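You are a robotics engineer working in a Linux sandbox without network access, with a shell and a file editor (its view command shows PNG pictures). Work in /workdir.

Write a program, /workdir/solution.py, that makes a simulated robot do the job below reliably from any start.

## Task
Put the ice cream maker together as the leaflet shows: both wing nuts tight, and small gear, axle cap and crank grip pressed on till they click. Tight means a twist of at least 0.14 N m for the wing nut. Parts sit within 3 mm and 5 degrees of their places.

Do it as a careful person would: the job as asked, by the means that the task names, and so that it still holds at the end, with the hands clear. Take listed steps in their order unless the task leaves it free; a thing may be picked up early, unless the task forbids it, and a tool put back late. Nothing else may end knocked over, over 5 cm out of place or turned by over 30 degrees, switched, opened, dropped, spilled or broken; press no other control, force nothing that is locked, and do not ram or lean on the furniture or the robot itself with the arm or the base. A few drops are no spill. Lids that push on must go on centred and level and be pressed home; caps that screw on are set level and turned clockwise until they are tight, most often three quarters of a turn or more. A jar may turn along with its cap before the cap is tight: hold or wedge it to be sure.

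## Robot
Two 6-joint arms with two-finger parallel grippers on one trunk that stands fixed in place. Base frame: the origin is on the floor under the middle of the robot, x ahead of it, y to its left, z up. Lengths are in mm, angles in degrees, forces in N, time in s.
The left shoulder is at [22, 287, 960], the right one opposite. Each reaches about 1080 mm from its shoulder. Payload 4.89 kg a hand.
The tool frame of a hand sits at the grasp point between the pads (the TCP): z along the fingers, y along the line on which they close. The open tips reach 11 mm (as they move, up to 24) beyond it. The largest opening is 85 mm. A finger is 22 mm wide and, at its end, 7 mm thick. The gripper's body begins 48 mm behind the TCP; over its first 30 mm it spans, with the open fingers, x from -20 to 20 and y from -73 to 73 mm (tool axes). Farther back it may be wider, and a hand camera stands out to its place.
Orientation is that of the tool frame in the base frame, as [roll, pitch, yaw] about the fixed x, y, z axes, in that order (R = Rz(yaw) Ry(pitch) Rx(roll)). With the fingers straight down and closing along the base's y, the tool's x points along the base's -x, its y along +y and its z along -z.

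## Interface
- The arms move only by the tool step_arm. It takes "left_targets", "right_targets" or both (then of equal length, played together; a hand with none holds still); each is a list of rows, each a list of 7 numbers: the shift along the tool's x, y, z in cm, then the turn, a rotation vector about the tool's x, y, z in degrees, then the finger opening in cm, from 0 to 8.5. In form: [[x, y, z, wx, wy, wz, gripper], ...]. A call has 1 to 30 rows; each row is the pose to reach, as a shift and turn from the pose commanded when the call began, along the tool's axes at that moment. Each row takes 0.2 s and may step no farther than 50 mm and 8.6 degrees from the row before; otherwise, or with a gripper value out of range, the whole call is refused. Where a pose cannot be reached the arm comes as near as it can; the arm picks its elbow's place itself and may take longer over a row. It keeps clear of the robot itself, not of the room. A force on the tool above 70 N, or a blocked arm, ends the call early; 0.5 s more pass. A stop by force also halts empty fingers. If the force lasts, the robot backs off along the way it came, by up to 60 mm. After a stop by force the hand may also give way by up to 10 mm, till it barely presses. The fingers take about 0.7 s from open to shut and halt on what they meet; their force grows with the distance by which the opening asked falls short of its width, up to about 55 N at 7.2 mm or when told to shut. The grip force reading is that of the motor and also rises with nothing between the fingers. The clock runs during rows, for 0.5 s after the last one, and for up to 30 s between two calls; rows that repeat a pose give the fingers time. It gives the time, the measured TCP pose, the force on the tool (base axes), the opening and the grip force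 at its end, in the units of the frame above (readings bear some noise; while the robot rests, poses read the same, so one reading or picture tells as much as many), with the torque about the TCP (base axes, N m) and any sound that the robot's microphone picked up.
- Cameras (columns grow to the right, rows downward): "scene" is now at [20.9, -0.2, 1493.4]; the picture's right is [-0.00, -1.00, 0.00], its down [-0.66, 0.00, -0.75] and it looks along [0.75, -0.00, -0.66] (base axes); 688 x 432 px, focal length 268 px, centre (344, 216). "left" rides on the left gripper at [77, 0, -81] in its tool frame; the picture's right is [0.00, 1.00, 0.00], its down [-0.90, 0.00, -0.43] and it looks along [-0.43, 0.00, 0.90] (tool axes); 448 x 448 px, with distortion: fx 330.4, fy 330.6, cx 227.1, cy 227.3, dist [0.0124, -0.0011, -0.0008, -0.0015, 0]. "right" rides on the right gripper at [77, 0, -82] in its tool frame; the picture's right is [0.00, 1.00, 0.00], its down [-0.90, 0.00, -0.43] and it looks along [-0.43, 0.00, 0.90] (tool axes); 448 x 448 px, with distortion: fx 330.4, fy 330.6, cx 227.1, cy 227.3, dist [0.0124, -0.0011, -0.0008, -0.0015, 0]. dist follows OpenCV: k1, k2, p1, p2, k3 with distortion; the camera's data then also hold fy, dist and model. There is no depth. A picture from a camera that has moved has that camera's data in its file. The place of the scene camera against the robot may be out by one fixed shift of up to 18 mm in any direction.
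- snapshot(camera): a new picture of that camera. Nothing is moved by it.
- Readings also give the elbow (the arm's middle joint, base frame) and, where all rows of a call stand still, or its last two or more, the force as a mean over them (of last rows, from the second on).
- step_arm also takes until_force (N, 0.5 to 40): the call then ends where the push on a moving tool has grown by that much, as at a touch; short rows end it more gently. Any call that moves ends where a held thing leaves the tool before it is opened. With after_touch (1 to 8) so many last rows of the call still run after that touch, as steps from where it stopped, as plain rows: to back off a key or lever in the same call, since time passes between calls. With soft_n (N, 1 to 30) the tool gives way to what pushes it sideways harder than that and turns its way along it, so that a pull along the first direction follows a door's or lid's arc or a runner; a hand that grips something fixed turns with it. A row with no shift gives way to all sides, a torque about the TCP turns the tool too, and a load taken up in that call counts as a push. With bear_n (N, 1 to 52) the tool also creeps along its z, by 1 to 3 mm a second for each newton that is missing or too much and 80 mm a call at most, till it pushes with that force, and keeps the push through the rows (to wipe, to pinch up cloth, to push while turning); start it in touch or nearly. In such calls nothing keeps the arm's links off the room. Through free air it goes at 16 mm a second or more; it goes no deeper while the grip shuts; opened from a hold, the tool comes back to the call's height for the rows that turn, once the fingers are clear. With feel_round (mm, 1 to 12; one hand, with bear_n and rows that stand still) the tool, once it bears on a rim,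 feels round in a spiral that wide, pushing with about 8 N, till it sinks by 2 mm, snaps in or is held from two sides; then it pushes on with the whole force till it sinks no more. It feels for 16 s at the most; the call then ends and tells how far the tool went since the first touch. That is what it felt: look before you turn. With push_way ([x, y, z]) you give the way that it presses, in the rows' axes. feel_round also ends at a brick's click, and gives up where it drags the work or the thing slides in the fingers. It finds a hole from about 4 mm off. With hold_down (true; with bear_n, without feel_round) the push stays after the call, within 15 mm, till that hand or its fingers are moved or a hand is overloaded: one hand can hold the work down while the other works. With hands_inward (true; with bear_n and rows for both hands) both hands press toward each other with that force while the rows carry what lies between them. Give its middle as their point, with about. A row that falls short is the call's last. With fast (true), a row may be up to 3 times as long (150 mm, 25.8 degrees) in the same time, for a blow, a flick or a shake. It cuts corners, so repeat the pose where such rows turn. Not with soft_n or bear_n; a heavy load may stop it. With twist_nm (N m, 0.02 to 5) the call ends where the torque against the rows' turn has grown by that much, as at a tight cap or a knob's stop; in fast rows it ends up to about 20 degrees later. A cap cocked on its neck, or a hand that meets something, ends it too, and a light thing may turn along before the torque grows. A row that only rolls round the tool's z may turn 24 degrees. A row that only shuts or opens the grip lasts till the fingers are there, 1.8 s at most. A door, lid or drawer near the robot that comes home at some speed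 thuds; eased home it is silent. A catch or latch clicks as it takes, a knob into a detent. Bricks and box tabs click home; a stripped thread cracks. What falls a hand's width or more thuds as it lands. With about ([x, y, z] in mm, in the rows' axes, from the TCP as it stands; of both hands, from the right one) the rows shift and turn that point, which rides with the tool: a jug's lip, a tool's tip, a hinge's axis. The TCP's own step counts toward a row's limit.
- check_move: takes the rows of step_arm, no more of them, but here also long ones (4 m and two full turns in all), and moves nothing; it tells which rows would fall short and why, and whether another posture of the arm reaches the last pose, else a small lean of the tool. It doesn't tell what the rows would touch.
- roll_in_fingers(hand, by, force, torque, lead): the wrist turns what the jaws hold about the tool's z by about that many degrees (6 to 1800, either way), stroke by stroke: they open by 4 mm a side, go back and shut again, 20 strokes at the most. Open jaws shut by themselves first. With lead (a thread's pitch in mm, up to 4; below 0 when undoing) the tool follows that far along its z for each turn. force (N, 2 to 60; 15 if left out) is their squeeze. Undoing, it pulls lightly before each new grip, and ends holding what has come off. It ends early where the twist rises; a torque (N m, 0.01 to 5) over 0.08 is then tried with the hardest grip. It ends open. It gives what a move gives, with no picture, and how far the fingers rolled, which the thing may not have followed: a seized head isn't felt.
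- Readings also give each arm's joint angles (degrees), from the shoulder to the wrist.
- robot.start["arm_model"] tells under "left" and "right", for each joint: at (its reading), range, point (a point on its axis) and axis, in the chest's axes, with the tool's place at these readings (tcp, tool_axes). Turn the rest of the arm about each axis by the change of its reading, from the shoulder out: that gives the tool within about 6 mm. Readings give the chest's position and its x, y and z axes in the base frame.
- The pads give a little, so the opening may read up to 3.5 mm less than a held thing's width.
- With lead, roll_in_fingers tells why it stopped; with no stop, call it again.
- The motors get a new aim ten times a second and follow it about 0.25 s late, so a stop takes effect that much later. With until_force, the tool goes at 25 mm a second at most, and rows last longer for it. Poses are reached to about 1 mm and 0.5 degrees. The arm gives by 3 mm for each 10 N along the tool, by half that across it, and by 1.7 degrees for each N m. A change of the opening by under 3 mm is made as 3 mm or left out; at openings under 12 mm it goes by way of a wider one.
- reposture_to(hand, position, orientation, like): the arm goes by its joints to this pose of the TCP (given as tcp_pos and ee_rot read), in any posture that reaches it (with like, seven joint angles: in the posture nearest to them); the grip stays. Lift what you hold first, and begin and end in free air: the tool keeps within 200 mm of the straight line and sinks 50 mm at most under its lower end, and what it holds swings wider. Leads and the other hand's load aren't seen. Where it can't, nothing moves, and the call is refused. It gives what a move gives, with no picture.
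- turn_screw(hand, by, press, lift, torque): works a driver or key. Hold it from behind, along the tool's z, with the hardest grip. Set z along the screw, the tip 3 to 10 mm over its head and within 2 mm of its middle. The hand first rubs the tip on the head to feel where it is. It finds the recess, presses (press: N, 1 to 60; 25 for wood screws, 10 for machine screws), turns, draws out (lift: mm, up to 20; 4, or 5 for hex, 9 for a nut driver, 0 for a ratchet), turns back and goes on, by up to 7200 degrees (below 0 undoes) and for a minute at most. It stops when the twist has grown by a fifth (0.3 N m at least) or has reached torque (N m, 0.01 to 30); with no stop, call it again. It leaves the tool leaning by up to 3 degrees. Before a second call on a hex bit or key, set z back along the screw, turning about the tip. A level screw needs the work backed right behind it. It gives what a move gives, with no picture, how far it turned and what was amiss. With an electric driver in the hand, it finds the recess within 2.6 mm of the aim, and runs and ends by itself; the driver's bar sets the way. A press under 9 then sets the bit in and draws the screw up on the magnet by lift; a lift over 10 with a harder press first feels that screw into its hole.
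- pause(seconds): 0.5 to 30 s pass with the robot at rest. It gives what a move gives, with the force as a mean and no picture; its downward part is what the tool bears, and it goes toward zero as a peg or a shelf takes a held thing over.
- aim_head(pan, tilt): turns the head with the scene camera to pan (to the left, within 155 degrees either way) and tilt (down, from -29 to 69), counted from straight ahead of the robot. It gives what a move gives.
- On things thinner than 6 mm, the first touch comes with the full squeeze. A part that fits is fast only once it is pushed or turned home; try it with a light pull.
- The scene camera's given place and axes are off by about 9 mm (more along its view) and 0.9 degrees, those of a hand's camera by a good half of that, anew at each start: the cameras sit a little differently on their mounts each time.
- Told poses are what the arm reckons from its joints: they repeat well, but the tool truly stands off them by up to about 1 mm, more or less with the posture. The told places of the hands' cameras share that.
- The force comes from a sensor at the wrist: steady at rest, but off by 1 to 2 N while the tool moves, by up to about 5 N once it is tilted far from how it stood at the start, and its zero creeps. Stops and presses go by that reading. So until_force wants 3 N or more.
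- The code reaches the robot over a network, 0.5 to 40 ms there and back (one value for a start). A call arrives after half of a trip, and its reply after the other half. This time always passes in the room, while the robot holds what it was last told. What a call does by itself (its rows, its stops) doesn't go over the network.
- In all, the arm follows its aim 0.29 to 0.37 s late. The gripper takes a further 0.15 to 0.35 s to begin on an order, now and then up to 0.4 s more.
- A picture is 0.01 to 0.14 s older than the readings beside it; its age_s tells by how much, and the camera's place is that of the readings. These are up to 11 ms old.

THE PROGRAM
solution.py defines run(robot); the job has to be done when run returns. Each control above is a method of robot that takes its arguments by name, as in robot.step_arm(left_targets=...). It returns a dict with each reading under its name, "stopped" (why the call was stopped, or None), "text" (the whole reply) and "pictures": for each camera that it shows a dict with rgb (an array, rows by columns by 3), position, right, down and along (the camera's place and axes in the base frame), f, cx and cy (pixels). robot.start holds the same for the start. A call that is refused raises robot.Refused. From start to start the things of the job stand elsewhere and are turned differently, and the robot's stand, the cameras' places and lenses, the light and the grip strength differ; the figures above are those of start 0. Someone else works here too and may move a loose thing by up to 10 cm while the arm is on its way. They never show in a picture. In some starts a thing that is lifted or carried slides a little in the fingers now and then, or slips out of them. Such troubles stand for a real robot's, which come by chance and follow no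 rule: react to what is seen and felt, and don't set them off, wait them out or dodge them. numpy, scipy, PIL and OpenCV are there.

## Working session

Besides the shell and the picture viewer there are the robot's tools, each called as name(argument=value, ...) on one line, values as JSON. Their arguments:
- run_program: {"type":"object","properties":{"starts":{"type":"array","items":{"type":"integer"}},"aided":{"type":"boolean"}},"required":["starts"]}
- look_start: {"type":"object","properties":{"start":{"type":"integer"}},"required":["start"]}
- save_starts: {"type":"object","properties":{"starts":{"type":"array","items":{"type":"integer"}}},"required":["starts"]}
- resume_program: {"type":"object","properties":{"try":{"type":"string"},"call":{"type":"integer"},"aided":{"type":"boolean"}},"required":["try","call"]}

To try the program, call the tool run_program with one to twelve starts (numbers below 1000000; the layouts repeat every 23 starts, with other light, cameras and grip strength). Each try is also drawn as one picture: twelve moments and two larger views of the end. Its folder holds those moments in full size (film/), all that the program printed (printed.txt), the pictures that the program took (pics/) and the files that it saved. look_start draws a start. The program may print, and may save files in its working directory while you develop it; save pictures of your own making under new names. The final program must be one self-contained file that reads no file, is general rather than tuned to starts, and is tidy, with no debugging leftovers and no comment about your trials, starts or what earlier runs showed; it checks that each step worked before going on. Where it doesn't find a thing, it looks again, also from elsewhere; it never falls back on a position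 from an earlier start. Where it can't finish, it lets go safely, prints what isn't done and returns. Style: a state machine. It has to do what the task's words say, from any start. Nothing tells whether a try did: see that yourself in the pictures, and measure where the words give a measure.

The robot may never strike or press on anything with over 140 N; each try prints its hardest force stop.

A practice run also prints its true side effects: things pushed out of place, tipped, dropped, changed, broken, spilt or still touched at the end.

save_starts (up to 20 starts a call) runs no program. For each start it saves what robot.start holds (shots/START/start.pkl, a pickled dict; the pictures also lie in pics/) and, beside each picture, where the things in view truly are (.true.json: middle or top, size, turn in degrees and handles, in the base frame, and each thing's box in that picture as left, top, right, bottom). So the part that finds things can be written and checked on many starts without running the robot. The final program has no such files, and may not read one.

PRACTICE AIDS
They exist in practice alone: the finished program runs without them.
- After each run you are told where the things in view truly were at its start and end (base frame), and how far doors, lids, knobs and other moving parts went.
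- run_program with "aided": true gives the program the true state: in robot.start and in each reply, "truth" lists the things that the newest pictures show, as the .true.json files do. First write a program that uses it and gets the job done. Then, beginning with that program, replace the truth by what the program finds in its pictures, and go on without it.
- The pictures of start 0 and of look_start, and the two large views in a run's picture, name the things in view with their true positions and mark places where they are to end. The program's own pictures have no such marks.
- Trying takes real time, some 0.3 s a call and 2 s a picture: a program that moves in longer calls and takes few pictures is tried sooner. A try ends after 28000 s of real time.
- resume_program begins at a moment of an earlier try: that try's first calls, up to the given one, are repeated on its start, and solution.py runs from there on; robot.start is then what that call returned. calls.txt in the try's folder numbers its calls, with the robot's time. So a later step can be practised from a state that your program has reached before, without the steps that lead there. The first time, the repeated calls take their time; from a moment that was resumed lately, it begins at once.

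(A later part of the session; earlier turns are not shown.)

run_program(starts=[200,201,202,203,205,209,210,213,215,218,219,222], aided=true)

```text
start 200: the program ran to its end; ended at 1303 s after 635 calls; force stops 0; side effects: none; picture: runs/031_start200/film.png
truly, at the start (base frame, mm): cream can middle [926.0, 116.0, 798.0], turned 75.0 degrees; dasher middle [725.0, 120.0, 820.0], turned -90.0 degrees; can cover middle [898.0, 232.0, 770.0], turned 96.0 degrees; gear bridge middle [863.0, -388.0, 783.0], turned 129.0 degrees; flanged bush middle [792.0, 217.0, 767.0], turned -180.0 degrees; wheel spacer middle [878.0, 313.0, 763.0], turned 66.0 degrees; crank wheel middle [764.0, -200.0, 774.0], turned 163.0 degrees; wing nut middle [760.0, 89.0, 766.0], turned 76.0 degrees; wing nut middle [648.0, 341.0, 766.0], turned -179.0 degrees; small gear middle [784.0, -418.0, 764.0], turned -26.0 degrees; axle cap middle [680.0, -335.0, 767.0], turned -90.0 degrees; crank grip middle [727.0, -340.0, 770.0], turned -124.0 degrees; ice cream maker work board middle [790.0, -50.0, 774.0], turned -90.0 degrees; ice cream maker tub middle [840.0, -50.0, 824.0], turned -90.0 degrees
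truly, at the end (base frame, mm): cream can middle [858.0, -33.0, 810.0], turned 67.0 degrees; dasher middle [858.0, -33.0, 835.0], turned 93.0 degrees; can cover middle [858.0, -33.0, 854.0], turned 130.0 degrees; gear bridge middle [879.0, -33.0, 886.0], turned -87.0 degrees; flanged bush middle [858.0, -33.0, 876.0], turned -166.0 degrees; wheel spacer middle [914.0, -30.0, 880.0], turned 135.0 degrees; crank wheel middle [914.0, -31.0, 900.0], turned -88.0 degrees; wing nut middle [861.0, -107.0, 885.0], turned -20.0 degrees; wing nut middle [854.0, 40.0, 885.0], turned 178.0 degrees; small gear middle [858.0, -33.0, 890.0], turned -123.0 degrees; crank grip middle [945.0, -30.0, 913.0], turned -73.0 degrees
truly, parts that move: kitchen scale tare button slides from 0 (shut) to 2 (open) mm: -0 at the start, -0 to -0 on the way, -0 at the end
The left wing nut is tight: 0.25 N m.
Setback (left wing nut): the move was cut short
Setback (right wing nut): this grasp does not suit the machine
The right wing nut is tight: 0.27 N m.
Setback (flanged bush): the part is not in the hand
The ice cream maker is put together.

start 201: the program ran to its end; ended at 1808 s after 712 calls; force stops 0; side effects: none; picture: runs/031_start201/film.png
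truly, at the start (base frame, mm): cream can middle [833.0, 86.0, 798.0], turned 54.0 degrees; dasher middle [725.0, 70.0, 820.0], turned -90.0 degrees; can cover middle [842.0, 227.0, 770.0], turned -6.0 degrees; gear bridge middle [928.0, -392.0, 781.0], turned -108.0 degrees; flanged bush middle [747.0, 335.0, 758.0], turned -24.0 degrees; wheel spacer middle [801.0, 307.0, 763.0], turned -173.0 degrees; crank wheel middle [697.0, -211.0, 774.0], turned 178.0 degrees; wing nut middle [954.0, 203.0, 757.0], turned 61.0 degrees; wing nut middle [661.0, 220.0, 766.0], turned -95.0 degrees; small gear middle [781.0, -432.0, 764.0], turned 49.0 degrees; axle cap middle [670.0, -374.0, 767.0], turned -41.0 degrees; crank grip middle [680.0, -458.0, 770.0], turned 31.0 degrees; ice cream maker work board middle [790.0, -100.0, 774.0], turned -90.0 degrees; ice cream maker tub middle [840.0, -100.0, 824.0], turned -90.0 degrees
truly, at the end (base frame, mm): cream can middle [844.0, -91.0, 810.0], turned 28.0 degrees; can cover middle [844.0, -91.0, 854.0], turned 85.0 degrees; gear bridge middle [866.0, -91.0, 886.0], turned -90.0 degrees; flanged bush middle [747.0, 335.0, 758.0], turned -24.0 degrees; wheel spacer middle [801.0, 307.0, 763.0], turned -173.0 degrees; crank wheel middle [697.0, -211.0, 774.0], turned 178.0 degrees; small gear middle [781.0, -432.0, 764.0], turned 49.0 degrees; axle cap middle [670.0, -374.0, 767.0], turned -40.0 degrees; crank grip middle [683.0, -462.0, 770.0], turned -47.0 degrees
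truly, parts that move: kitchen scale tare button slides from 0 (shut) to 2 (open) mm: -0 at the start, -0 to -0 on the way, -0 at the end
Setback (dasher): the part has slipped out of the hand
The left wing nut is tight: 0.25 N m.
Setback (right wing nut): the part is not in the hand
Setback (right wing nut): the part has slipped out of the hand
Setback (right wing nut): something is missing
Setback (right wing nut): something is missing
Setback (right wing nut): something is missing
Setback (right wing nut): the part is not where it was
Setback (right wing nut): something is missing
Setback (right wing nut): something is missing
Setback (right wing nut): something is missing
Setback (right wing nut): something is missing
Setback (right wing nut): something is missing
Setback (right wing nut): something is missing
Setback (right wing nut): something is missing
Not done: right wing nut, flanged bush, wheel spacer, small gear, crank wheel, axle cap, crank grip.

start 202: the program ran to its end; ended at 1113 s after 519 calls; force stops 0; side effects: none; picture: runs/031_start202/film.png
truly, at the start (base frame, mm): cream can middle [854.0, 265.0, 798.0], turned 12.0 degrees; dasher middle [725.0, 270.0, 820.0], turned -90.0 degrees; can cover middle [896.0, 487.0, 770.0], turned -48.0 degrees; gear bridge middle [890.0, -191.0, 783.0], turned -35.0 degrees; flanged bush middle [737.0, 502.0, 767.0], turned -64.0 degrees; wheel spacer middle [738.0, 416.0, 763.0], turned 159.0 degrees; crank wheel middle [681.0, 14.0, 774.0], turned 147.0 degrees; wing nut middle [678.0, 242.0, 766.0], turned -59.0 degrees; wing nut middle [642.0, 285.0, 768.0], turned -180.0 degrees; small gear middle [743.0, -277.0, 764.0], turned -148.0 degrees; axle cap middle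 [662.0, -94.0, 767.0], turned 45.0 degrees; crank grip middle [788.0, -43.0, 770.0], turned -43.0 degrees; ice cream maker tub middle [840.0, 100.0, 824.0], turned -90.0 degrees; ice cream maker work board middle [790.0, 100.0, 774.0], turned -90.0 degrees
truly, at the end (base frame, mm): cream can middle [841.0, 101.0, 810.0], turned 47.0 degrees; dasher middle [841.0, 100.0, 835.0], turned 88.0 degrees; can cover middle [841.0, 101.0, 854.0], turned -47.0 degrees; gear bridge middle [862.0, 100.0, 886.0], turned -92.0 degrees; flanged bush middle [841.0, 101.0, 876.0], turned -72.0 degrees; crank wheel middle [897.0, 99.0, 900.0], turned -91.0 degrees; wing nut middle [842.0, 175.0, 885.0], turned -96.0 degrees; wing nut middle [839.0, 28.0, 885.0], turned 79.0 degrees; small gear middle [841.0, 100.0, 890.0], turned 88.0 degrees; axle cap middle [898.0, 99.0, 904.0], turned 46.0 degrees; crank grip middle [928.0, 98.0, 913.0], turned -110.0 degrees
truly, parts that move: kitchen scale tare button slides from 0 (shut) to 2 (open) mm: -0 at the start, -0 to -0 on the way, -0 at the end
Setback (cream can): the fingers met something
Setback (cream can): the part is not where it was
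Setback (can cover): the part is not in the hand
The left wing nut is tight: 0.30 N m.
The right wing nut is tight: 0.28 N m.
The ice cream maker is put together.

start 203: the program ran to its end; ended at 1105 s after 547 calls; force stops 0; side effects: none; picture: runs/031_start203/film.png
truly, at the start (base frame, mm): cream can middle [841.0, 171.0, 798.0], turned 7.0 degrees; dasher middle [725.0, 170.0, 820.0], turned -90.0 degrees; can cover middle [794.0, 397.0, 770.0], turned 106.0 degrees; gear bridge middle [867.0, -203.0, 786.0], turned -110.0 degrees; flanged bush middle [873.0, 274.0, 767.0], turned 81.0 degrees; wheel spacer middle [713.0, 395.0, 763.0], turned -3.0 degrees; crank wheel middle [682.0, -222.0, 774.0], turned -40.0 degrees; wing nut middle [688.0, 303.0, 766.0], turned -8.0 degrees; wing nut middle [658.0, 399.0, 766.0], turned -132.0 degrees; small gear middle [812.0, -346.0, 764.0], turned -169.0 degrees; axle cap middle [668.0, -317.0, 767.0], turned -145.0 degrees; crank grip middle [726.0, -110.0, 770.0], turned -90.0 degrees
truly, at the end (base frame, mm): cream can middle [852.0, 14.0, 810.0], turned 67.0 degrees; dasher middle [852.0, 15.0, 835.0], turned 91.0 degrees; can cover middle [853.0, 15.0, 854.0], turned -170.0 degrees; gear bridge middle [874.0, 14.0, 886.0], turned -89.0 degrees; flanged bush middle [853.0, 14.0, 876.0], turned -168.0 degrees; wheel spacer middle [909.0, 15.0, 880.0], turned 122.0 degrees; crank wheel middle [909.0, 15.0, 900.0], turned -89.0 degrees; wing nut middle [853.0, -60.0, 885.0], turned -96.0 degrees; wing nut middle [851.0, 87.0, 885.0], turned 50.0 degrees; small gear middle [853.0, 14.0, 890.0], turned -161.0 degrees; axle cap middle [909.0, 15.0, 904.0], turned 62.0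 degrees; crank grip middle [940.0, 15.0, 913.0], turned -122.0 degrees
truly, parts that move: kitchen scale tare button slides from 0 (shut) to 2 (open) mm: -0 at the start, -0 to -0 on the way, -0 at the end
Setback (cream can): the part is not in the hand
The left wing nut is tight: 0.29 N m.
Setback (left wing nut): the move was cut short
The right wing nut is tight: 0.27 N m.
The ice cream maker is put together.

start 205: the program ran to its end; ended at 1098 s after 507 calls; force stops 0; side effects: none; picture: runs/031_start205/film.png
truly, at the start (base frame, mm): cream can middle [886.0, 168.0, 798.0], turned 109.0 degrees; dasher middle [775.0, 170.0, 820.0], turned -90.0 degrees; can cover middle [890.0, 307.0, 770.0], turned 75.0 degrees; gear bridge middle [944.0, -264.0, 785.0], turned 112.0 degrees; flanged bush middle [785.0, 307.0, 767.0], turned -54.0 degrees; wheel spacer middle [828.0, 419.0, 763.0], turned -46.0 degrees; crank wheel middle [780.0, -153.0, 774.0], turned -5.0 degrees; wing nut middle [759.0, 236.0, 766.0], turned 28.0 degrees; wing nut middle [696.0, 316.0, 766.0], turned -179.0 degrees; small gear middle [854.0, -364.0, 764.0], turned -158.0 degrees; axle cap middle [719.0, -230.0, 767.0], turned -108.0 degrees; crank grip middle [916.0, -115.0, 770.0], turned -13.0 degrees
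truly, at the end (base frame, mm): cream can middle [892.0, 4.0, 810.0], turned 128.0 degrees; dasher middle [893.0, 3.0, 835.0], turned 90.0 degrees; can cover middle [893.0, 4.0, 854.0], turned 125.0 degrees; gear bridge middle [914.0, 3.0, 886.0], turned -91.0 degrees; flanged bush middle [893.0, 4.0, 876.0], turned 56.0 degrees; wheel spacer middle [949.0, 2.0, 880.0], turned -26.0 degrees; crank wheel middle [949.0, 2.0, 900.0], turned -92.0 degrees; wing nut middle [894.0, 77.0, 885.0], turned -96.0 degrees; wing nut middle [891.0, -70.0, 885.0], turned -36.0 degrees; small gear middle [893.0, 4.0, 890.0], turned 89.0 degrees; axle cap middle [950.0, 2.0, 904.0], turned 95.0 degrees; crank grip middle [980.0, 1.0, 913.0], turned -136.0 degrees
The left wing nut is tight: 0.31 N m.
The right wing nut is tight: 0.27 N m.
The ice cream maker is put together.

start 209: the program ran to its end; ended at 520 s after 231 calls; force stops 1, the hardest at 134 N; side effects: pressed on the robot itself with the arm or base; picture: runs/031_start209/film.png
truly, at the start (base frame, mm): cream can middle [920.0, 70.0, 798.0], turned -90.0 degrees; dasher middle [775.0, 70.0, 820.0], turned -90.0 degrees; can cover middle [920.0, 190.0, 770.0], turned -90.0 degrees; gear bridge middle [931.0, -354.0, 786.0], turned 103.0 degrees; flanged bush middle [897.0, 278.0, 767.0], turned -171.0 degrees; wheel spacer middle [800.0, 315.0, 763.0], turned 24.0 degrees; crank wheel middle [765.0, -280.0, 774.0], turned -90.0 degrees; wing nut middle [730.0, 109.0, 766.0], turned -151.0 degrees; wing nut middle [664.0, 291.0, 756.0], turned 34.0 degrees; small gear middle [812.0, -361.0, 764.0], turned -62.0 degrees; axle cap middle [730.0, -385.0, 767.0], turned -90.0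 degrees; crank grip middle [760.0, -455.0, 777.0], turned -90.0 degrees
truly, at the end (base frame, mm): cream can middle [888.0, -123.0, 810.0], turned -67.0 degrees; can cover middle [888.0, -123.0, 854.0], turned -46.0 degrees; gear bridge middle [909.0, -124.0, 886.0], turned -91.0 degrees; flanged bush middle [897.0, 278.0, 767.0], turned -171.0 degrees; wheel spacer middle [800.0, 315.0, 763.0], turned 24.0 degrees; crank wheel middle [765.0, -280.0, 774.0], turned -90.0 degrees; wing nut middle [889.0, -50.0, 885.0], turned -27.0 degrees; wing nut middle [664.0, 291.0, 756.0], turned 34.0 degrees; small gear middle [812.0, -361.0, 764.0], turned -62.0 degrees; axle cap middle [730.0, -385.0, 767.0], turned -90.0 degrees; crank grip middle [760.0, -455.0, 777.0], turned -90.0 degrees
truly, parts that move: salad spinner crank turns from 0 (shut) to 360 (open) degrees: 0 at the start, 0 to 0 on the way, 0 at the end
The left wing nut is tight: 0.26 N m.
Setback (left wing nut): the move was cut short
Setback (right wing nut): the move was cut short
Setback (right wing nut): the move was cut short
Setback (right wing nut): the move was cut short
Setback (right wing nut): the move was cut short
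Setback (right wing nut): the move was cut short
Setback (right wing nut): the move was cut short
Setback (right wing nut): the move was cut short
Setback (right wing nut): the move was cut short
Setback (right wing nut): the move was cut short
Setback (right wing nut): the move was cut short
Setback (right wing nut): the move was cut short
Setback (right wing nut): the move was cut short
Setback (right wing nut): the move was cut short
Setback (right wing nut): the move was cut short
Setback (right wing nut): the move was cut short
Setback (right wing nut): the move was cut short
Setback (right wing nut): the move was cut short
Not done: right wing nut, flanged bush, wheel spacer, small gear, crank wheel, axle cap, crank grip.

start 210: the program ran to its end; ended at 1085 s after 489 calls; force stops 0; side effects: none; picture: runs/031_start210/film.png
truly, at the start (base frame, mm): cream can middle [920.0, 120.0, 798.0], turned -90.0 degrees; dasher middle [775.0, 120.0, 820.0], turned -90.0 degrees; can cover middle [920.0, 240.0, 770.0], turned -90.0 degrees; gear bridge middle [947.0, -342.0, 782.0], turned -152.0 degrees; wheel spacer middle [897.0, 345.0, 763.0], turned 112.0 degrees; crank wheel middle [751.0, -245.0, 774.0], turned 61.0 degrees; wing nut middle [739.0, 96.0, 766.0], turned -25.0 degrees; wing nut middle [680.0, 163.0, 759.0], turned 117.0 degrees; small gear middle [888.0, -433.0, 764.0], turned -129.0 degrees; axle cap middle [730.0, -335.0, 767.0], turned -90.0 degrees; crank grip middle [764.0, -394.0, 770.0], turned -54.0 degrees; ice cream maker work board middle [840.0, -50.0, 774.0], turned -90.0 degrees
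truly, at the end (base frame, mm): cream can middle [893.0, -45.0, 810.0], turned -63.0 degrees; dasher middle [893.0, -45.0, 835.0], turned -90.0 degrees; can cover middle [894.0, -44.0, 854.0], turned -49.0 degrees; gear bridge middle [915.0, -45.0, 886.0], turned -91.0 degrees; flanged bush middle [894.0, -44.0, 876.0], turned -37.0 degrees; wheel spacer middle [950.0, -46.0, 880.0], turned 158.0 degrees; crank wheel middle [950.0, -46.0, 900.0], turned -90.0 degrees; wing nut middle [894.0, 28.0, 885.0], turned -40.0 degrees; wing nut middle [892.0, -119.0, 885.0], turned 53.0 degrees; small gear middle [894.0, -44.0, 890.0], turned -163.0 degrees; crank grip middle [981.0, -46.0, 913.0], turned -79.0 degrees
truly, parts that move: kitchen scale tare button slides from 0 (shut) to 2 (open) mm: -0 at the start, -0 to -0 on the way, -0 at the end
The left wing nut is tight: 0.26 N m.
The right wing nut is tight: 0.28 N m.
The ice cream maker is put together.

start 213: the program ran to its end; ended at 1262 s after 588 calls; force stops 0; side effects: none; picture: runs/031_start213/film.png
truly, at the start (base frame, mm): cream can middle [891.0, 204.0, 798.0], turned -166.0 degrees; dasher middle [775.0, 220.0, 820.0], turned -90.0 degrees; can cover middle [916.0, 435.0, 770.0], turned -130.0 degrees; gear bridge middle [911.0, -180.0, 786.0], turned -90.0 degrees; flanged bush middle [905.0, 318.0, 767.0], turned -40.0 degrees; wheel spacer middle [815.0, 415.0, 763.0], turned 12.0 degrees; crank wheel middle [793.0, -104.0, 774.0], turned -16.0 degrees; wing nut middle [679.0, 408.0, 757.0], turned -96.0 degrees; small gear middle [841.0, -326.0, 764.0], turned -1.0 degrees; axle cap middle [710.0, -273.0, 767.0], turned -19.0 degrees; crank grip middle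 [781.0, -202.0, 770.0], turned 18.0 degrees
truly, at the end (base frame, mm): cream can middle [905.0, 61.0, 810.0], turned -112.0 degrees; dasher middle [905.0, 61.0, 835.0], turned 86.0 degrees; can cover middle [905.0, 62.0, 854.0], turned -118.0 degrees; gear bridge middle [926.0, 60.0, 886.0], turned -93.0 degrees; flanged bush middle [905.0, 62.0, 876.0], turned 4.0 degrees; crank wheel middle [961.0, 58.0, 900.0], turned -93.0 degrees; wing nut middle [901.0, -13.0, 885.0], turned -25.0 degrees; wing nut middle [908.0, 134.0, 885.0], turned -45.0 degrees; small gear middle [905.0, 61.0, 890.0], turned -95.0 degrees; axle cap middle [961.0, 58.0, 904.0], turned 44.0 degrees; crank grip middle [992.0, 56.0, 913.0], turned 119.0 degrees
Setback (cream can): the part is not in the hand
The left wing nut is tight: 0.24 N m.
Setback (left wing nut): the move was cut short
Setback (right wing nut): the part is not in the hand
The right wing nut is tight: 0.31 N m.
The ice cream maker is put together.

start 215: the program ran to its end; ended at 1135 s after 520 calls; force stops 0; side effects: none; picture: runs/031_start215/film.png
truly, at the start (base frame, mm): cream can middle [964.0, 231.0, 798.0], turned 69.0 degrees; dasher middle [775.0, 220.0, 820.0], turned -90.0 degrees; can cover middle [827.0, 473.0, 769.0], turned 179.0 degrees; gear bridge middle [952.0, -245.0, 781.0], turned -163.0 degrees; flanged bush middle [887.0, 338.0, 767.0], turned -13.0 degrees; wheel spacer middle [931.0, 379.0, 763.0], turned 44.0 degrees; crank wheel middle [738.0, -1.0, 774.0], turned 121.0 degrees; wing nut middle [826.0, 204.0, 766.0], turned -111.0 degrees; wing nut middle [681.0, 417.0, 758.0], turned -80.0 degrees; small gear middle [887.0, -332.0, 764.0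], turned 109.0 degrees; axle cap middle [714.0, -216.0, 767.0], turned -14.0 degrees; crank grip middle [771.0, -268.0, 770.0], turned -46.0 degrees
truly, at the end (base frame, mm): cream can middle [899.0, 56.0, 810.0], turned 59.0 degrees; dasher middle [899.0, 56.0, 835.0], turned 89.0 degrees; can cover middle [899.0, 57.0, 854.0], turned 96.0 degrees; gear bridge middle [920.0, 56.0, 886.0], turned -92.0 degrees; flanged bush middle [899.0, 56.0, 876.0], turned 54.0 degrees; crank wheel middle [956.0, 55.0, 900.0], turned -90.0 degrees; wing nut middle [902.0, 129.0, 885.0], turned -169.0 degrees; wing nut middle [896.0, -18.0, 885.0], turned 36.0 degrees; small gear middle [899.0, 56.0, 890.0], turned 52.0 degrees; axle cap middle [956.0, 55.0, 904.0], turned 66.0 degrees; crank grip middle [987.0, 55.0, 913.0], turned -143.0 degrees
truly, parts that move: kitchen scale tare button slides from 0 (shut) to 2 (open) mm: -0 at the start, -0 to -0 on the way, -0 at the end
The left wing nut is tight: 0.25 N m.
The right wing nut is tight: 0.25 N m.
The ice cream maker is put together.

start 218: the program ran to its end; ended at 1164 s after 542 calls; force stops 0; side effects: none; picture: runs/031_start218/film.png
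truly, at the start (base frame, mm): cream can middle [920.0, 220.0, 798.0], turned -90.0 degrees; dasher middle [775.0, 220.0, 820.0], turned -90.0 degrees; can cover middle [912.0, 444.0, 770.0], turned -161.0 degrees; gear bridge middle [911.0, -180.0, 786.0], turned -90.0 degrees; flanged bush middle [924.0, 335.0, 767.0], turned -174.0 degrees; wheel spacer middle [819.0, 374.0, 763.0], turned -173.0 degrees; crank wheel middle [785.0, -120.0, 774.0], turned 78.0 degrees; wing nut middle [809.0, 235.0, 766.0], turned 36.0 degrees; wing nut middle [745.0, 450.0, 766.0], turned -4.0 degrees; small gear middle [821.0, -265.0, 764.0], turned -123.0 degrees; axle cap middle [721.0, -272.0, 767.0], turned -90.0 degrees; crank grip middle [768.0, -293.0, 770.0], turned 148.0 degrees
truly, at the end (base frame, mm): cream can middle [891.0, 52.0, 810.0], turned -66.0 degrees; dasher middle [892.0, 52.0, 835.0], turned 88.0 degrees; can cover middle [892.0, 52.0, 854.0], turned -140.0 degrees; gear bridge middle [914.0, 51.0, 886.0], turned -92.0 degrees; flanged bush middle [892.0, 52.0, 876.0], turned 175.0 degrees; crank wheel middle [949.0, 49.0, 900.0], turned -91.0 degrees; wing nut middle [889.0, -21.0, 885.0], turned -144.0 degrees; wing nut middle [894.0, 126.0, 885.0], turned -96.0 degrees; small gear middle [892.0, 52.0, 890.0], turned 160.0 degrees; axle cap middle [949.0, 49.0, 904.0], turned -47.0 degrees; crank grip middle [980.0, 49.0, 913.0], turned 150.0 degrees
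truly, parts that move: kitchen scale tare button slides from 0 (shut) to 2 (open) mm: -0 at the start, -0 to -0 on the way, -0 at the end
The left wing nut is tight: 0.28 N m.
Setback (right wing nut): there is no clear way
The right wing nut is tight: 0.29 N m.
The ice cream maker is put together.

start 219: the program ran to its end; ended at 1188 s after 574 calls; force stops 1, the hardest at 70 N; side effects: none; picture: runs/031_start219/film.png
truly, at the start (base frame, mm): cream can middle [920.0, 170.0, 798.0], turned -90.0 degrees; dasher middle [775.0, 170.0, 820.0], turned -90.0 degrees; can cover middle [920.0, 290.0, 770.0], turned -90.0 degrees; gear bridge middle [916.0, -319.0, 783.0], turned -116.0 degrees; flanged bush middle [894.0, 395.0, 767.0], turned -12.0 degrees; wheel spacer middle [823.0, 394.0, 763.0], turned 37.0 degrees; crank wheel middle [730.0, -130.0, 774.0], turned -133.0 degrees; wing nut middle [1009.0, 225.0, 757.0], turned 1.0 degrees; wing nut middle [723.0, 260.0, 766.0], turned 165.0 degrees; small gear middle [811.0, -303.0, 764.0], turned 149.0 degrees; axle cap middle [711.0, -231.0, 767.0], turned -133.0 degrees; crank grip middle [760.0, -355.0, 777.0], turned -90.0 degrees; ice cream maker work board middle [840.0, 0.0, 774.0], turned -90.0 degrees; ice cream maker tub middle [890.0, 0.0, 824.0], turned -90.0 degrees
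truly, at the end (base frame, mm): cream can middle [897.0, 23.0, 810.0], turned -72.0 degrees; dasher middle [898.0, 24.0, 835.0], turned 95.0 degrees; can cover middle [898.0, 24.0, 854.0], turned -45.0 degrees; gear bridge middle [919.0, 25.0, 886.0], turned -87.0 degrees; flanged bush middle [898.0, 24.0, 876.0], turned 43.0 degrees; crank wheel middle [954.0, 26.0, 900.0], turned -89.0 degrees; wing nut middle [900.0, -51.0, 885.0], turned -34.0 degrees; wing nut middle [894.0, 96.0, 885.0], turned -97.0 degrees; small gear middle [898.0, 24.0, 890.0], turned -15.0 degrees; axle cap middle [955.0, 26.0, 904.0], turned -49.0 degrees; crank grip middle [985.0, 27.0, 913.0], turned 160.0 degrees
truly, parts that move: kitchen scale tare button slides from 0 (shut) to 2 (open) mm: -0 at the start, -0 to -0 on the way, -0 at the end
The left wing nut is tight: 0.25 N m.
The right wing nut is tight: 0.30 N m.
The ice cream maker is put together.

start 222: the program ran to its end; ended at 885 s after 347 calls; force stops 0; side effects: none; picture: runs/031_start222/film.png
truly, at the start (base frame, mm): cream can middle [950.0, 277.0, 798.0], turned 11.0 degrees; dasher middle [775.0, 270.0, 820.0], turned -90.0 degrees; can cover middle [945.0, 408.0, 770.0], turned 154.0 degrees; gear bridge middle [940.0, -155.0, 786.0], turned 107.0 degrees; flanged bush middle [847.0, 393.0, 767.0], turned -76.0 degrees; wheel spacer middle [773.0, 440.0, 763.0], turned 25.0 degrees; crank wheel middle [765.0, -80.0, 774.0], turned -90.0 degrees; wing nut middle [836.0, 220.0, 766.0], turned -39.0 degrees; wing nut middle [701.0, 424.0, 766.0], turned -114.0 degrees; small gear middle [883.0, -265.0, 764.0], turned 84.0 degrees; axle cap middle [716.0, -160.0, 767.0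], turned 81.0 degrees; crank grip middle [773.0, -184.0, 770.0], turned -43.0 degrees; ice cream maker work board middle [840.0, 100.0, 774.0], turned -90.0 degrees; ice cream maker tub middle [890.0, 100.0, 824.0], turned -90.0 degrees
truly, at the end (base frame, mm): cream can middle [889.0, 100.0, 810.0], turned 14.0 degrees; can cover middle [890.0, 101.0, 854.0], turned 157.0 degrees; gear bridge middle [959.0, 251.0, 766.0], turned 136.0 degrees; flanged bush middle [847.0, 393.0, 767.0], turned -76.0 degrees; wheel spacer middle [773.0, 440.0, 763.0], turned 25.0 degrees; crank wheel middle [765.0, -80.0, 774.0], turned -90.0 degrees; small gear middle [883.0, -265.0, 764.0], turned 84.0 degrees; axle cap middle [716.0, -160.0, 767.0], turned 81.0 degrees; crank grip middle [776.0, -181.0, 770.0], turned 35.0 degrees
truly, parts that move: kitchen scale tare button slides from 0 (shut) to 2 (open) mm: -0 at the start, -0 to -0 on the way, -0 at the end
Setback (gear bridge): the part has slipped out of the hand
Setback (gear bridge): the fingers met something
Setback (gear bridge): the part is not in the hand
Setback (gear bridge): the part is not in the hand
Setback (gear bridge): the part is not in the hand
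Setback (gear bridge): the part is not in the hand
Setback (gear bridge): the fingers met something
Setback (gear bridge): the part is not in the hand
Setback (gear bridge): the part is not in the hand
Setback (gear bridge): the part is not in the hand
Setback (gear bridge): the part is not in the hand
Setback (gear bridge): the part is not in the hand
Setback (gear bridge): the part is not in the hand
Setback (gear bridge): the part is not in the hand
Not done: gear bridge, left wing nut, right wing nut, flanged bush, wheel spacer, small gear, crank wheel, axle cap, crank grip.
```

```bash
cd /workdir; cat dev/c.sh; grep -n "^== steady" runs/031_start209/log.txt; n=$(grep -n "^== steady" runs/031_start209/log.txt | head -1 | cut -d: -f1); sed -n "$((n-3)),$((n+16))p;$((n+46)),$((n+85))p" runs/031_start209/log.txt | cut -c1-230
```

```text
#!/bin/bash
# c.sh RUN FROM,TO : compact log lines by number
sed -n "$2p" $(ls -d /workdir/runs/$1* | tail -1)/log.txt | grep -v '  track' | sed -e 's/; ice cream maker tub.*//' -e 's/ hand): the force on the tool changed.*/ TOUCH/' -e 's/in row \([0-9]*\) (\(left\|right\)/r\1/' -e 's/, /,/g' -e "s/'//g" -e 's/\.0\b//g' -e 's/until_force: /uf/' -e 's/  */ /g' -e "${T:+#}s/T\[[^]]*\] //" | cut -c1-${3:-150}
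267:== steady left wing nut call 167 time 361.7
check 0.53 off [ 0.51 -0.57  6.82] tilt 2.48 yaw -107.57 #39
    truth wing nut [890.0, -26.0, 891.0] yaw 73.0 tilt 0 z [882.0, 900.0]; wing nut [664.0, 291.0, 756.0] yaw 34.0 tilt 121 z [745.0, 767.0]; ice cream maker tub [890.0, -100.0, 824.0] yaw -90.0 tilt 0 z [759.0, 889.0]
== choose_fork left wing nut call 167 time 361.7
== steady left wing nut call 167 time 361.7
steady left price 2.16 room 177.24 [-67.3 -56.   99.1] tilt 120.0 yaw -165.2
    . 168 [366.3] r n16  p[518.9, -498.4, 1030.5] F[0.1, -0.5, -0.2] T[0.1, 0.0, 0.0] w85.1  
    . 169 [372.0] l n25  p[823.7, -155.5, 886.9] F[1.9, -0.8, -1.1] T[0.01, 0.05, 0.14] w0.0  
    . 170 [372.8] l n1  p[823.5, -155.4, 864.1] F[1.9, -1.1, -0.7] T[0.02, 0.11, 0.18] w0.0  
    . 171 [374.4] l n9 {'until_force': 3.5} p[823.9, -155.4, 860.5] F[2.4, -1.8, -0.2] T[0.06, 0.06, 0.22] w0.0 in row 5 (left hand): the force on the tool changed by as much as was asked; the commanded pose now li 
    . 172 [376.2] l n6 {'bear_n': 12, 'hold_down': True, 'push_way': [0.8660254037844385, -4.163336342344337e-17, 0.5]} p[823.0, -155.7, 860.2] F[-3.9, 0.7, 12.1] T[0.12, 0.07, 0.23] w0.0  
== screw left wing nut call 172 time 376.2
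    . 173 [380.9] r n20  p[886.9, -26.5, 939.1] F[-0.4, 0.2, 0.3] T[-0.03, -0.04, 0.01] w44.0  
machine 0.32 [ 890.4 -100.4  758.6] tilt 0.0 yaw -0.9 #40
  base bridge 0.42 [ -0.1  -0.3 108. ] tilt 0.0 yaw 0.1 #41
    . 175 [381.9] r n1  p[887.3, -28.1, 926.2] F[0.3, 0.5, 1.0] T[-0.08, 0.07, 0.01] w44.0  
    . 176 [383.9] r n7 {'until_force': 5} p[887.8, -27.9, 904.2] F[1.2, 0.4, 0.9] T[-0.06, 0.21, 0.01] w44.0  
    . 177 [384.9] r n2  p[888.6, -29.0, 902.7] F[0.7, 0.5, 0.9] T[-0.09, 0.14, 0.01] w44.0  
screw lean 8.0 loose 10
    . 178 [387.7] r n7 {'twist_nm': 0.1} p[889.1, -28.8, 903.2] F[1.7, 2.6, 1.6] T[-0.16, -0.04, 0.04] w17.2  
stroke 0 angle 95.11 twist 0
stroke 10 angle 84.91 twist 0
    . 199 [457.5] r n9  p[888.4, -29.1, 902.5] F[-0.2, 0.0, 1.1] T[0.0, 0.02, 0.02] w44.4  
    . 200 [465.1] r n20 {'twist_nm': 0.1} p[888.6, -27.6, 904.3] F[2.1, 6.0, 3.1] T[-0.26, 0.09, 0.04] w13.6  
stroke 11 angle 84.91 twist 0
    . 201 [469.0] r n9  p[888.1, -29.6, 902.3] F[0.4, 0.0, 0.8] T[-0.01, 0.12, 0.02] w44.4  
    . 202 [474.9] r n20 {'twist_nm': 0.1} p[888.1, -27.3, 903.9] F[1.4, 2.6, 1.0] T[-0.09, 0.23, -0.06] w13.2 in row 18 (right hand): the torque grew by the amount asked; the commanded pose is now the measured on 
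    . 203 [475.9] r n2  p[888.6, -27.8, 904.3] F[1.7, 3.0, 2.0] T[-0.39, 0.1, 0.11] w13.2  
    . 204 [476.9] r n2  p[888.5, -27.7, 904.3] F[2.0, 2.0, 2.4] T[-0.26, 0.11, 0.17] w13.2  
    . 205 [478.0] r n2  p[888.3, -27.7, 904.3] F[1.9, 1.5, 2.6] T[-0.33, -0.01, 0.21] w13.2  
    . 206 [479.0] r n2  p[888.3, -27.7, 904.4] F[2.4, 1.5, 2.2] T[-0.26, -0.05, 0.28] w13.2  
stroke 12 angle 70.84 twist 0.26
    . 207 [480.6] r n2  p[888.6, -27.7, 904.1] F[-0.1, -0.2, -0.1] T[0.03, 0.03, -0.01] w44.4  
    . 208 [482.0] r n4  p[888.3, -28.0, 939.4] F[0.1, -0.1, 0.5] T[0.03, 0.03, 0.01] w44.4  
== check left wing nut call 208 time 482.0
    . 209 [483.4] l n3  p[824.0, -155.6, 916.4] F[1.5, -1.0, -1.7] T[0.06, -0.04, 0.14] w0.0  
    . 210 [485.2] l n22  p[842.4, -72.2, 934.8] F[-10.8, -3.1, -0.7] T[0.13, -0.32, 0.4] w0.0 in row 4 (right hand): the force on the tool passed its limit at 134 N (the readings are from after th 
!! TROUBLE Trouble('the move was cut short') 
== recover left wing nut call 210 time 485.2
    . 211 [486.6] r n5 {'until_force': 15} p[866.1, -30.2, 910.1] F[8.6, 6.6, 0.3] T[0.17, 0.15, 0.02] w42.9  
== choose left wing nut call 211 time 486.6
== look right wing nut call 211 time 486.6
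    . 212 [487.9] r n2  p[853.9, -37.3, 949.9] F[0.8, 0.5, 0.9] T[0.14, -0.15, 0.0] w44.0  
    . 213 [491.9] r n17  p[520.5, -500.9, 1031.4] F[-0.3, -1.3, -0.6] T[0.18, 0.02, 0.0] w44.0  
    . 214 [492.8] l n1  p[844.2, -66.6, 926.4] F[2.1, -0.9, -1.1] T[0.05, 0.09, 0.18] w0.0  
    . 215 [496.0] l n13  p[629.9, 276.9, 817.1] F[1.2, 0.6, -0.6] T[-0.1, 0.18, -0.01] w85.1  
!! TROUBLE Trouble('the move was cut short') 
== recover right wing nut call 215 time 496.0
== choose right wing nut call 215 time 496.0
== look right wing nut call 215 time 496.0
    . 216 [497.4] l n3  p[629.8, 276.8, 817.1] F[1.2, 0.5, -0.5] T[-0.09, 0.19, -0.01] w85.1  
!! TROUBLE Trouble('the move was cut short') 
== recover right wing nut call 216 time 497.4
== choose right wing nut call 216 time 497.4
== look right wing nut call 216 time 497.4
    . 217 [498.9] l n3  p[629.8, 276.8, 817.1] F[1.1, 0.6, -0.7] T[-0.1, 0.16, -0.01] w85.1  
!! TROUBLE Trouble('the move was cut short') 
== recover right wing nut call 217 time 498.9
== choose right wing nut call 217 time 498.9
== look right wing nut call 217 time 498.9
    . 218 [500.3] l n3  p[629.8, 276.8, 817.1] F[1.2, 0.4, -0.5] T[-0.08, 0.19, -0.01] w85.1  
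```

```bash
cd /workdir; for s in 200 219 213; do echo "#### $s"; awk '/^== steady/{p=1;c=0} p{c++; if(c<=11) print} /^== check/{if(p){q=1;d=0}; p=0} q{d++; if(d<=8) print; else q=0}' runs/031_start$s/log.txt | cut -c1-215; done
```

```text
#### 200
== steady left wing nut call 161 time 339.7
steady right price 1.56 room 180.39 [-56.8 -60.4 102.7] tilt 136.0 yaw -119.8
    . 162 [344.1] l n16  p[518.4, 497.6, 1031.0] F[0.6, 0.3, 0.7] T[-0.03, 0.06, 0.0] w85.1  
    . 163 [348.2] r n17  p[783.6, -109.9, 893.2] F[-1.7, 1.3, 1.2] T[-0.2, -0.19, -0.18] w0.0  
    . 164 [349.0] r n1  p[783.6, -109.7, 871.7] F[-1.7, 1.4, 0.9] T[-0.17, -0.19, -0.18] w0.0  
    . 165 [350.9] r n9 {'until_force': 3.5} p[783.9, -109.7, 863.6] F[-1.9, 1.5, 1.3] T[-0.22, -0.23, -0.22] w0.0 in row 7 (right hand): the force on the tool changed by as much as was asked; the commanded pose now 
    . 166 [352.7] r n6 {'bear_n': 12, 'hold_down': True, 'push_way': [0.6946583704589973, 0.0012554841582507192, 0.7193387047217594]} p[783.8, -109.7, 863.4] F[-3.8, 1.2, 12.5] T[-0.11, -0.25, -0.23] w0.0  
== screw left wing nut call 166 time 352.7
    . 167 [356.8] l n17  p[841.1, 23.1, 939.8] F[0.4, 0.4, 0.4] T[-0.05, 0.07, 0.0] w43.9  
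machine 0.41 [840.2 -51.2 759.6] tilt 0.0 yaw -0.0 #40
  base bridge 0.52 [ -0.4   0.  108. ] tilt 0.0 yaw -0.2 #41
== check left wing nut call 268 time 521.0
    . 269 [522.4] r n3  p[783.7, -110.1, 907.7] F[-1.9, 0.5, 0.0] T[-0.02, -0.26, -0.18] w0.0  
!! TROUBLE Trouble('the move was cut short') 
== recover left wing nut call 269 time 522.4
    . 270 [524.8] l n6 {'until_force': 15} p[843.8, 38.1, 985.4] F[0.5, 0.2, 0.3] T[-0.03, 0.07, -0.02] w43.9  
== choose left wing nut call 270 time 524.8
== look right wing nut call 270 time 524.8
    . 271 [525.8] r n1  p[783.9, -110.2, 928.1] F[-1.4, 0.8, 0.6] T[-0.1, -0.18, -0.15] w0.0  
== steady right wing nut call 375 time 771.2
steady left price 1.53 room 180.75 [-56.3  60.6 102.7] tilt 136.0 yaw 116.6
    . 376 [775.3] r n14  p[519.3, -498.9, 1030.2] F[0.5, 0.0, 0.4] T[-0.03, 0.09, 0.02] w84.9  
    . 377 [779.8] l n19  p[796.7, 23.9, 891.0] F[2.3, 0.5, 0.6] T[-0.01, 0.26, -0.21] w0.0  
    . 378 [780.6] l n1  p[796.2, 24.0, 869.8] F[2.2, 0.4, 0.2] T[-0.01, 0.21, -0.23] w0.0  
    . 379 [782.4] l n9 {'until_force': 3.5} p[796.1, 24.1, 864.0] F[2.9, 0.2, 0.7] T[-0.02, 0.25, -0.27] w0.0 in row 6 (left hand): the force on the tool changed by as much as was asked; the commanded pose now li 
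    . 380 [784.2] l n6 {'bear_n': 12, 'hold_down': True, 'push_way': [0.6959127965923143, -1.6653345369377348e-16, 0.7181262977631887]} p[795.9, 24.2, 863.8] F[1.6, 0.5, 11.2] T[-0.12, 0.19, -0.21] w0.0  
== screw right wing nut call 380 time 784.2
    . 381 [788.1] r n16  p[859.8, -103.3, 937.4] F[0.3, 0.2, 0.1] T[-0.04, 0.03, 0.01] w43.9  
machine 0.4 [856.6 -33.5 758.7] tilt 0.0 yaw 3.4 #65
  base bridge 0.44 [  0.  -0. 108.] tilt 0.0 yaw -0.0 #66
== check right wing nut call 414 time 888.4
    . 415 [889.8] l n3  p[796.8, 24.0, 922.1] F[2.6, -0.1, -0.7] T[-0.03, 0.22, -0.25] w0.0  
    . 416 [893.6] l n16  p[519.5, 500.1, 1029.9] F[1.0, -0.6, 0.1] T[0.07, 0.14, 0.01] w0.0  
    . 417 [895.3] r n5  p[828.8, -81.7, 977.3] F[1.1, -0.5, 0.2] T[0.06, 0.12, -0.01] w85.1  
    . 419 [898.2] r n11  p[822.6, -122.6, 977.3] F[0.0, 0.1, 0.6] T[0.0, -0.01, 0.0] w85.1  
machine 0.37 [857.7 -33.1 758.7] tilt 0.0 yaw 3.0 #67
check 0.43 off [ 0.59 -0.3  -1.08] tilt 2.16 yaw -20.35 #68
    truth wing nut [861.0, -107.0, 885.0] yaw -20.0 tilt 0 z [876.0, 894.0]; wing nut [854.0, 40.0, 885.0] yaw 178.0 tilt 0 z [876.0, 894.0]; ice cream maker tub [857.0, -34.0, 824.0] yaw -87.0 tilt 0 z [759.0, 889.
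#### 219
== steady left wing nut call 160 time 343.0
steady right price 1.55 room 180.41 [-56.9 -60.3 102.7] tilt 136.0 yaw -120.5
    . 161 [347.5] l n15  p[520.3, 500.1, 1030.0] F[-0.2, 0.4, 0.1] T[-0.04, -0.06, 0.0] w85.2  
    . 162 [352.0] r n19  p[834.1, -60.4, 891.7] F[0.6, -1.4, -0.8] T[0.23, 0.07, 0.09] w0.0  
    . 163 [352.9] r n1  p[834.1, -60.3, 870.1] F[0.6, -1.3, -0.1] T[0.16, 0.09, 0.08] w0.0  
    . 164 [354.9] r n9 {'until_force': 3.5} p[834.4, -60.6, 863.7] F[1.4, -0.3, 0.7] T[0.11, 0.15, 0.11] w0.0 in row 7 (right hand): the force on the tool changed by as much as was asked; the commanded pose now l 
    . 165 [356.8] r n6 {'bear_n': 12, 'hold_down': True, 'push_way': [0.6946583704589973, -0.0025109644920788265, 0.7193354178744225]} p[834.2, -60.7, 863.5] F[0.2, -0.5, 12.6] T[0.2, 0.13, 0.08] w0.0  
== screw left wing nut call 165 time 356.8
    . 166 [360.9] l n17  p[886.5, 74.8, 937.0] F[-0.4, 0.5, 0.2] T[-0.08, -0.07, 0.02] w44.4  
machine 0.45 [889.   -0.5 758.5] tilt 0.0 yaw 0.3 #40
  base bridge 0.58 [ -0.1  -0.  108. ] tilt 0.0 yaw -0.0 #41
== check left wing nut call 256 time 526.0
    . 257 [527.5] r n3  p[832.5, -64.8, 915.0] F[1.1, -0.9, -0.6] T[0.16, 0.12, 0.1] w0.0  
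    . 258 [531.4] r n16  p[519.9, -500.6, 1029.4] F[0.6, -0.3, 0.1] T[0.04, 0.1, -0.01] w0.0  
    . 259 [533.5] l n7  p[883.4, 113.3, 977.6] F[-0.2, 1.7, -0.3] T[-0.25, -0.04, 0.05] w85.2  
    . 261 [536.5] l n11  p[849.9, 87.8, 977.8] F[0.7, 0.1, 0.3] T[-0.01, 0.1, 0.01] w85.2  
machine 0.11 [888.3   0.5 758.6] tilt 0.0 yaw -0.1 #42
machine 0.48 [896.9  24.4 758.3] tilt 0.0 yaw 3.3 #43
check 0.58 off [ 0.52 -1.01 -0.01] tilt 2.47 yaw 82.51 #44
== steady right wing nut call 327 time 682.1
steady left price 1.52 room 181.12 [-56.3  60.6 102.7] tilt 136.0 yaw 116.7
    . 328 [686.6] r n16  p[518.6, -498.3, 1029.4] F[0.8, -0.5, 0.4] T[0.07, 0.13, -0.02] w85.2  
    . 329 [691.0] l n18  p[838.4, 81.3, 891.0] F[0.1, 0.7, 0.7] T[-0.03, 0.08, 0.05] w0.0  
    . 330 [691.9] l n1  p[838.3, 81.3, 869.1] F[1.1, 1.0, 0.2] T[-0.1, 0.15, -0.05] w0.0  
    . 331 [693.5] l n9 {'until_force': 3.5} p[838.2, 81.4, 862.9] F[1.1, 0.8, 1.9] T[-0.04, 0.14, -0.02] w0.0 in row 6 (left hand): the force on the tool changed by as much as was asked; the commanded pose now li 
    . 332 [695.4] l n6 {'bear_n': 12, 'hold_down': True, 'push_way': [0.6934018282758128, -0.002515192757727991, 0.7205467218363784]} p[838.0, 81.5, 862.8] F[-1.2, 1.1, 11.8] T[-0.15, 0.15, -0.03] w0.0  
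== screw right wing nut call 332 time 695.4
    . 333 [700.2] r n20  p[898.5, -50.5, 938.1] F[0.9, -0.3, 0.3] T[0.04, 0.14, 0.0] w43.9  
machine 0.44 [897.8  24.2 758.6] tilt 0.0 yaw 3.4 #56
  base bridge 0.57 [  0.1   0.  108. ] tilt 0.0 yaw 0.0 #57
== check right wing nut call 376 time 813.8
    . 377 [815.3] l n3  p[838.0, 81.2, 921.2] F[0.0, -0.1, 0.5] T[0.03, 0.06, 0.08] w0.0  
    . 378 [819.0] l n15  p[521.3, 501.6, 1029.9] F[0.3, -0.3, 0.3] T[0.04, 0.06, 0.01] w0.0  
    . 379 [820.0] r n1  p[897.6, -51.6, 958.1] F[0.6, -0.3, -0.6] T[0.06, 0.09, -0.03] w44.4  
    . 380 [821.9] r n6  p[868.0, -24.9, 978.3] F[1.7, -0.6, -0.5] T[0.09, 0.2, -0.03] w84.7  
    . 382 [824.9] r n11  p[863.7, -66.2, 978.6] F[1.2, -0.2, -0.6] T[0.07, 0.16, 0.01] w84.7  
machine 0.43 [898.4  23.5 758.8] tilt 0.0 yaw 2.8 #58
check 0.6 off [-0.96 -0.85  0.66] tilt 1.23 yaw -33.74 #59
#### 213
== steady left wing nut call 182 time 395.6
steady right price 1.54 room 180.48 [-56.8 -60.4 102.7] tilt 136.0 yaw -119.9
    . 183 [399.7] l n14  p[519.7, 500.0, 1028.9] F[0.5, 0.2, 0.0] T[0.0, 0.06, -0.01] w84.8  
    . 184 [404.4] r n20  p[832.6, -10.6, 893.3] F[-0.1, -2.0, -0.6] T[0.33, -0.01, 0.11] w0.0  
    . 185 [405.3] r n1  p[833.8, -12.2, 869.9] F[0.3, -1.5, -1.0] T[0.29, 0.0, 0.13] w0.0  
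    . 186 [407.0] r n9 {'until_force': 3.5} p[833.6, -12.2, 864.1] F[0.4, -0.4, 0.5] T[0.12, 0.04, 0.05] w0.0 in row 6 (right hand): the force on the tool changed by as much as was asked; the commanded pose now l 
    . 187 [408.8] r n6 {'bear_n': 12, 'hold_down': True, 'push_way': [0.6959127965923144, 0.0012533661977836563, 0.7181252039945669]} p[833.5, -12.4, 863.9] F[-1.6, -0.7, 11.9] T[0.22, 0.01, 0.03] w0.0  
== screw left wing nut call 187 time 408.8
    . 188 [412.7] l n16  p[888.3, 120.3, 939.7] F[0.2, -0.2, -0.4] T[0.03, 0.0, 0.01] w44.0  
machine 0.4 [889.   48.8 759. ] tilt 0.0 yaw -0.4 #46
  base bridge 0.52 [ -0.   -0.1 108. ] tilt 0.0 yaw 0.0 #47
== check left wing nut call 249 time 539.4
    . 250 [540.8] r n3  p[833.9, -12.5, 906.9] F[0.3, -1.5, -1.2] T[0.31, 0.0, 0.08] w0.0  
!! TROUBLE Trouble('the move was cut short') 
== recover left wing nut call 250 time 540.8
    . 251 [543.3] l n6 {'until_force': 15} p[891.5, 134.7, 986.6] F[0.5, -0.3, -1.0] T[0.06, 0.04, 0.0] w44.4  
== choose left wing nut call 251 time 543.3
== look right wing nut call 251 time 543.3
    . 252 [544.4] r n1  p[833.7, -12.5, 927.1] F[0.7, -0.8, -1.7] T[0.31, 0.02, 0.1] w0.0  
== steady right wing nut call 315 time 720.2
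steady left price 1.59 room 179.85 [-57.2  60.1 102.7] tilt 136.0 yaw 122.9
    . 316 [724.9] r n17  p[519.8, -499.8, 1030.0] F[1.0, -0.2, -1.0] T[0.05, 0.15, 0.01] w85.2  
    . 317 [729.2] l n18  p[851.6, 125.2, 892.3] F[-0.6, -0.3, 1.0] T[0.08, -0.04, 0.12] w0.0  
    . 318 [730.0] l n1  p[851.5, 124.9, 870.2] F[-0.7, -0.1, 0.9] T[0.05, -0.05, 0.11] w0.0  
    . 319 [731.8] l n9 {'until_force': 3.5} p[851.9, 125.1, 864.5] F[0.0, -0.1, 2.1] T[0.08, -0.01, 0.09] w0.0 in row 6 (left hand): the force on the tool changed by as much as was asked; the commanded pose now li 
    . 320 [733.6] l n6 {'bear_n': 12, 'hold_down': True, 'push_way': [0.6946583704589974, -2.220446049250313e-16, 0.7193398003386512]} p[851.7, 125.2, 864.4] F[-1.2, -0.7, 11.0] T[0.02, -0.02, 0.12] w0.0  
== screw right wing nut call 320 time 733.6
    . 321 [738.4] r n20  p[895.4, -12.3, 940.5] F[1.0, -0.9, 0.3] T[0.16, 0.14, 0.04] w44.4  
machine 0.41 [904.5  61.5 759.1] tilt 0.0 yaw -2.9 #73
  base bridge 0.47 [  0.1   0.1 108. ] tilt 0.0 yaw -0.1 #74
== check right wing nut call 364 time 848.2
    . 365 [849.7] l n3  p[851.1, 125.0, 923.8] F[-0.2, -0.6, 1.2] T[0.16, 0.01, 0.07] w0.0  
    . 366 [853.3] l n15  p[519.2, 498.6, 1030.5] F[0.4, -0.5, -0.3] T[0.11, 0.06, 0.01] w0.0  
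    . 367 [854.2] r n1  p[897.1, -14.5, 959.7] F[0.2, -1.2, 0.1] T[0.17, 0.05, 0.01] w44.0  
    . 368 [856.3] r n7  p[861.0, -1.3, 979.0] F[0.7, -1.7, 0.3] T[0.26, 0.15, 0.05] w85.2  
    . 370 [859.2] r n11  p[872.2, -41.6, 978.9] F[0.4, -1.0, -1.2] T[0.18, 0.03, 0.05] w85.2  
machine 0.4 [904.8  61.1 759.1] tilt 0.0 yaw -3.6 #75
check 0.44 off [ 1.5  -0.63  0.39] tilt 3.29 yaw -24.73 #76
```

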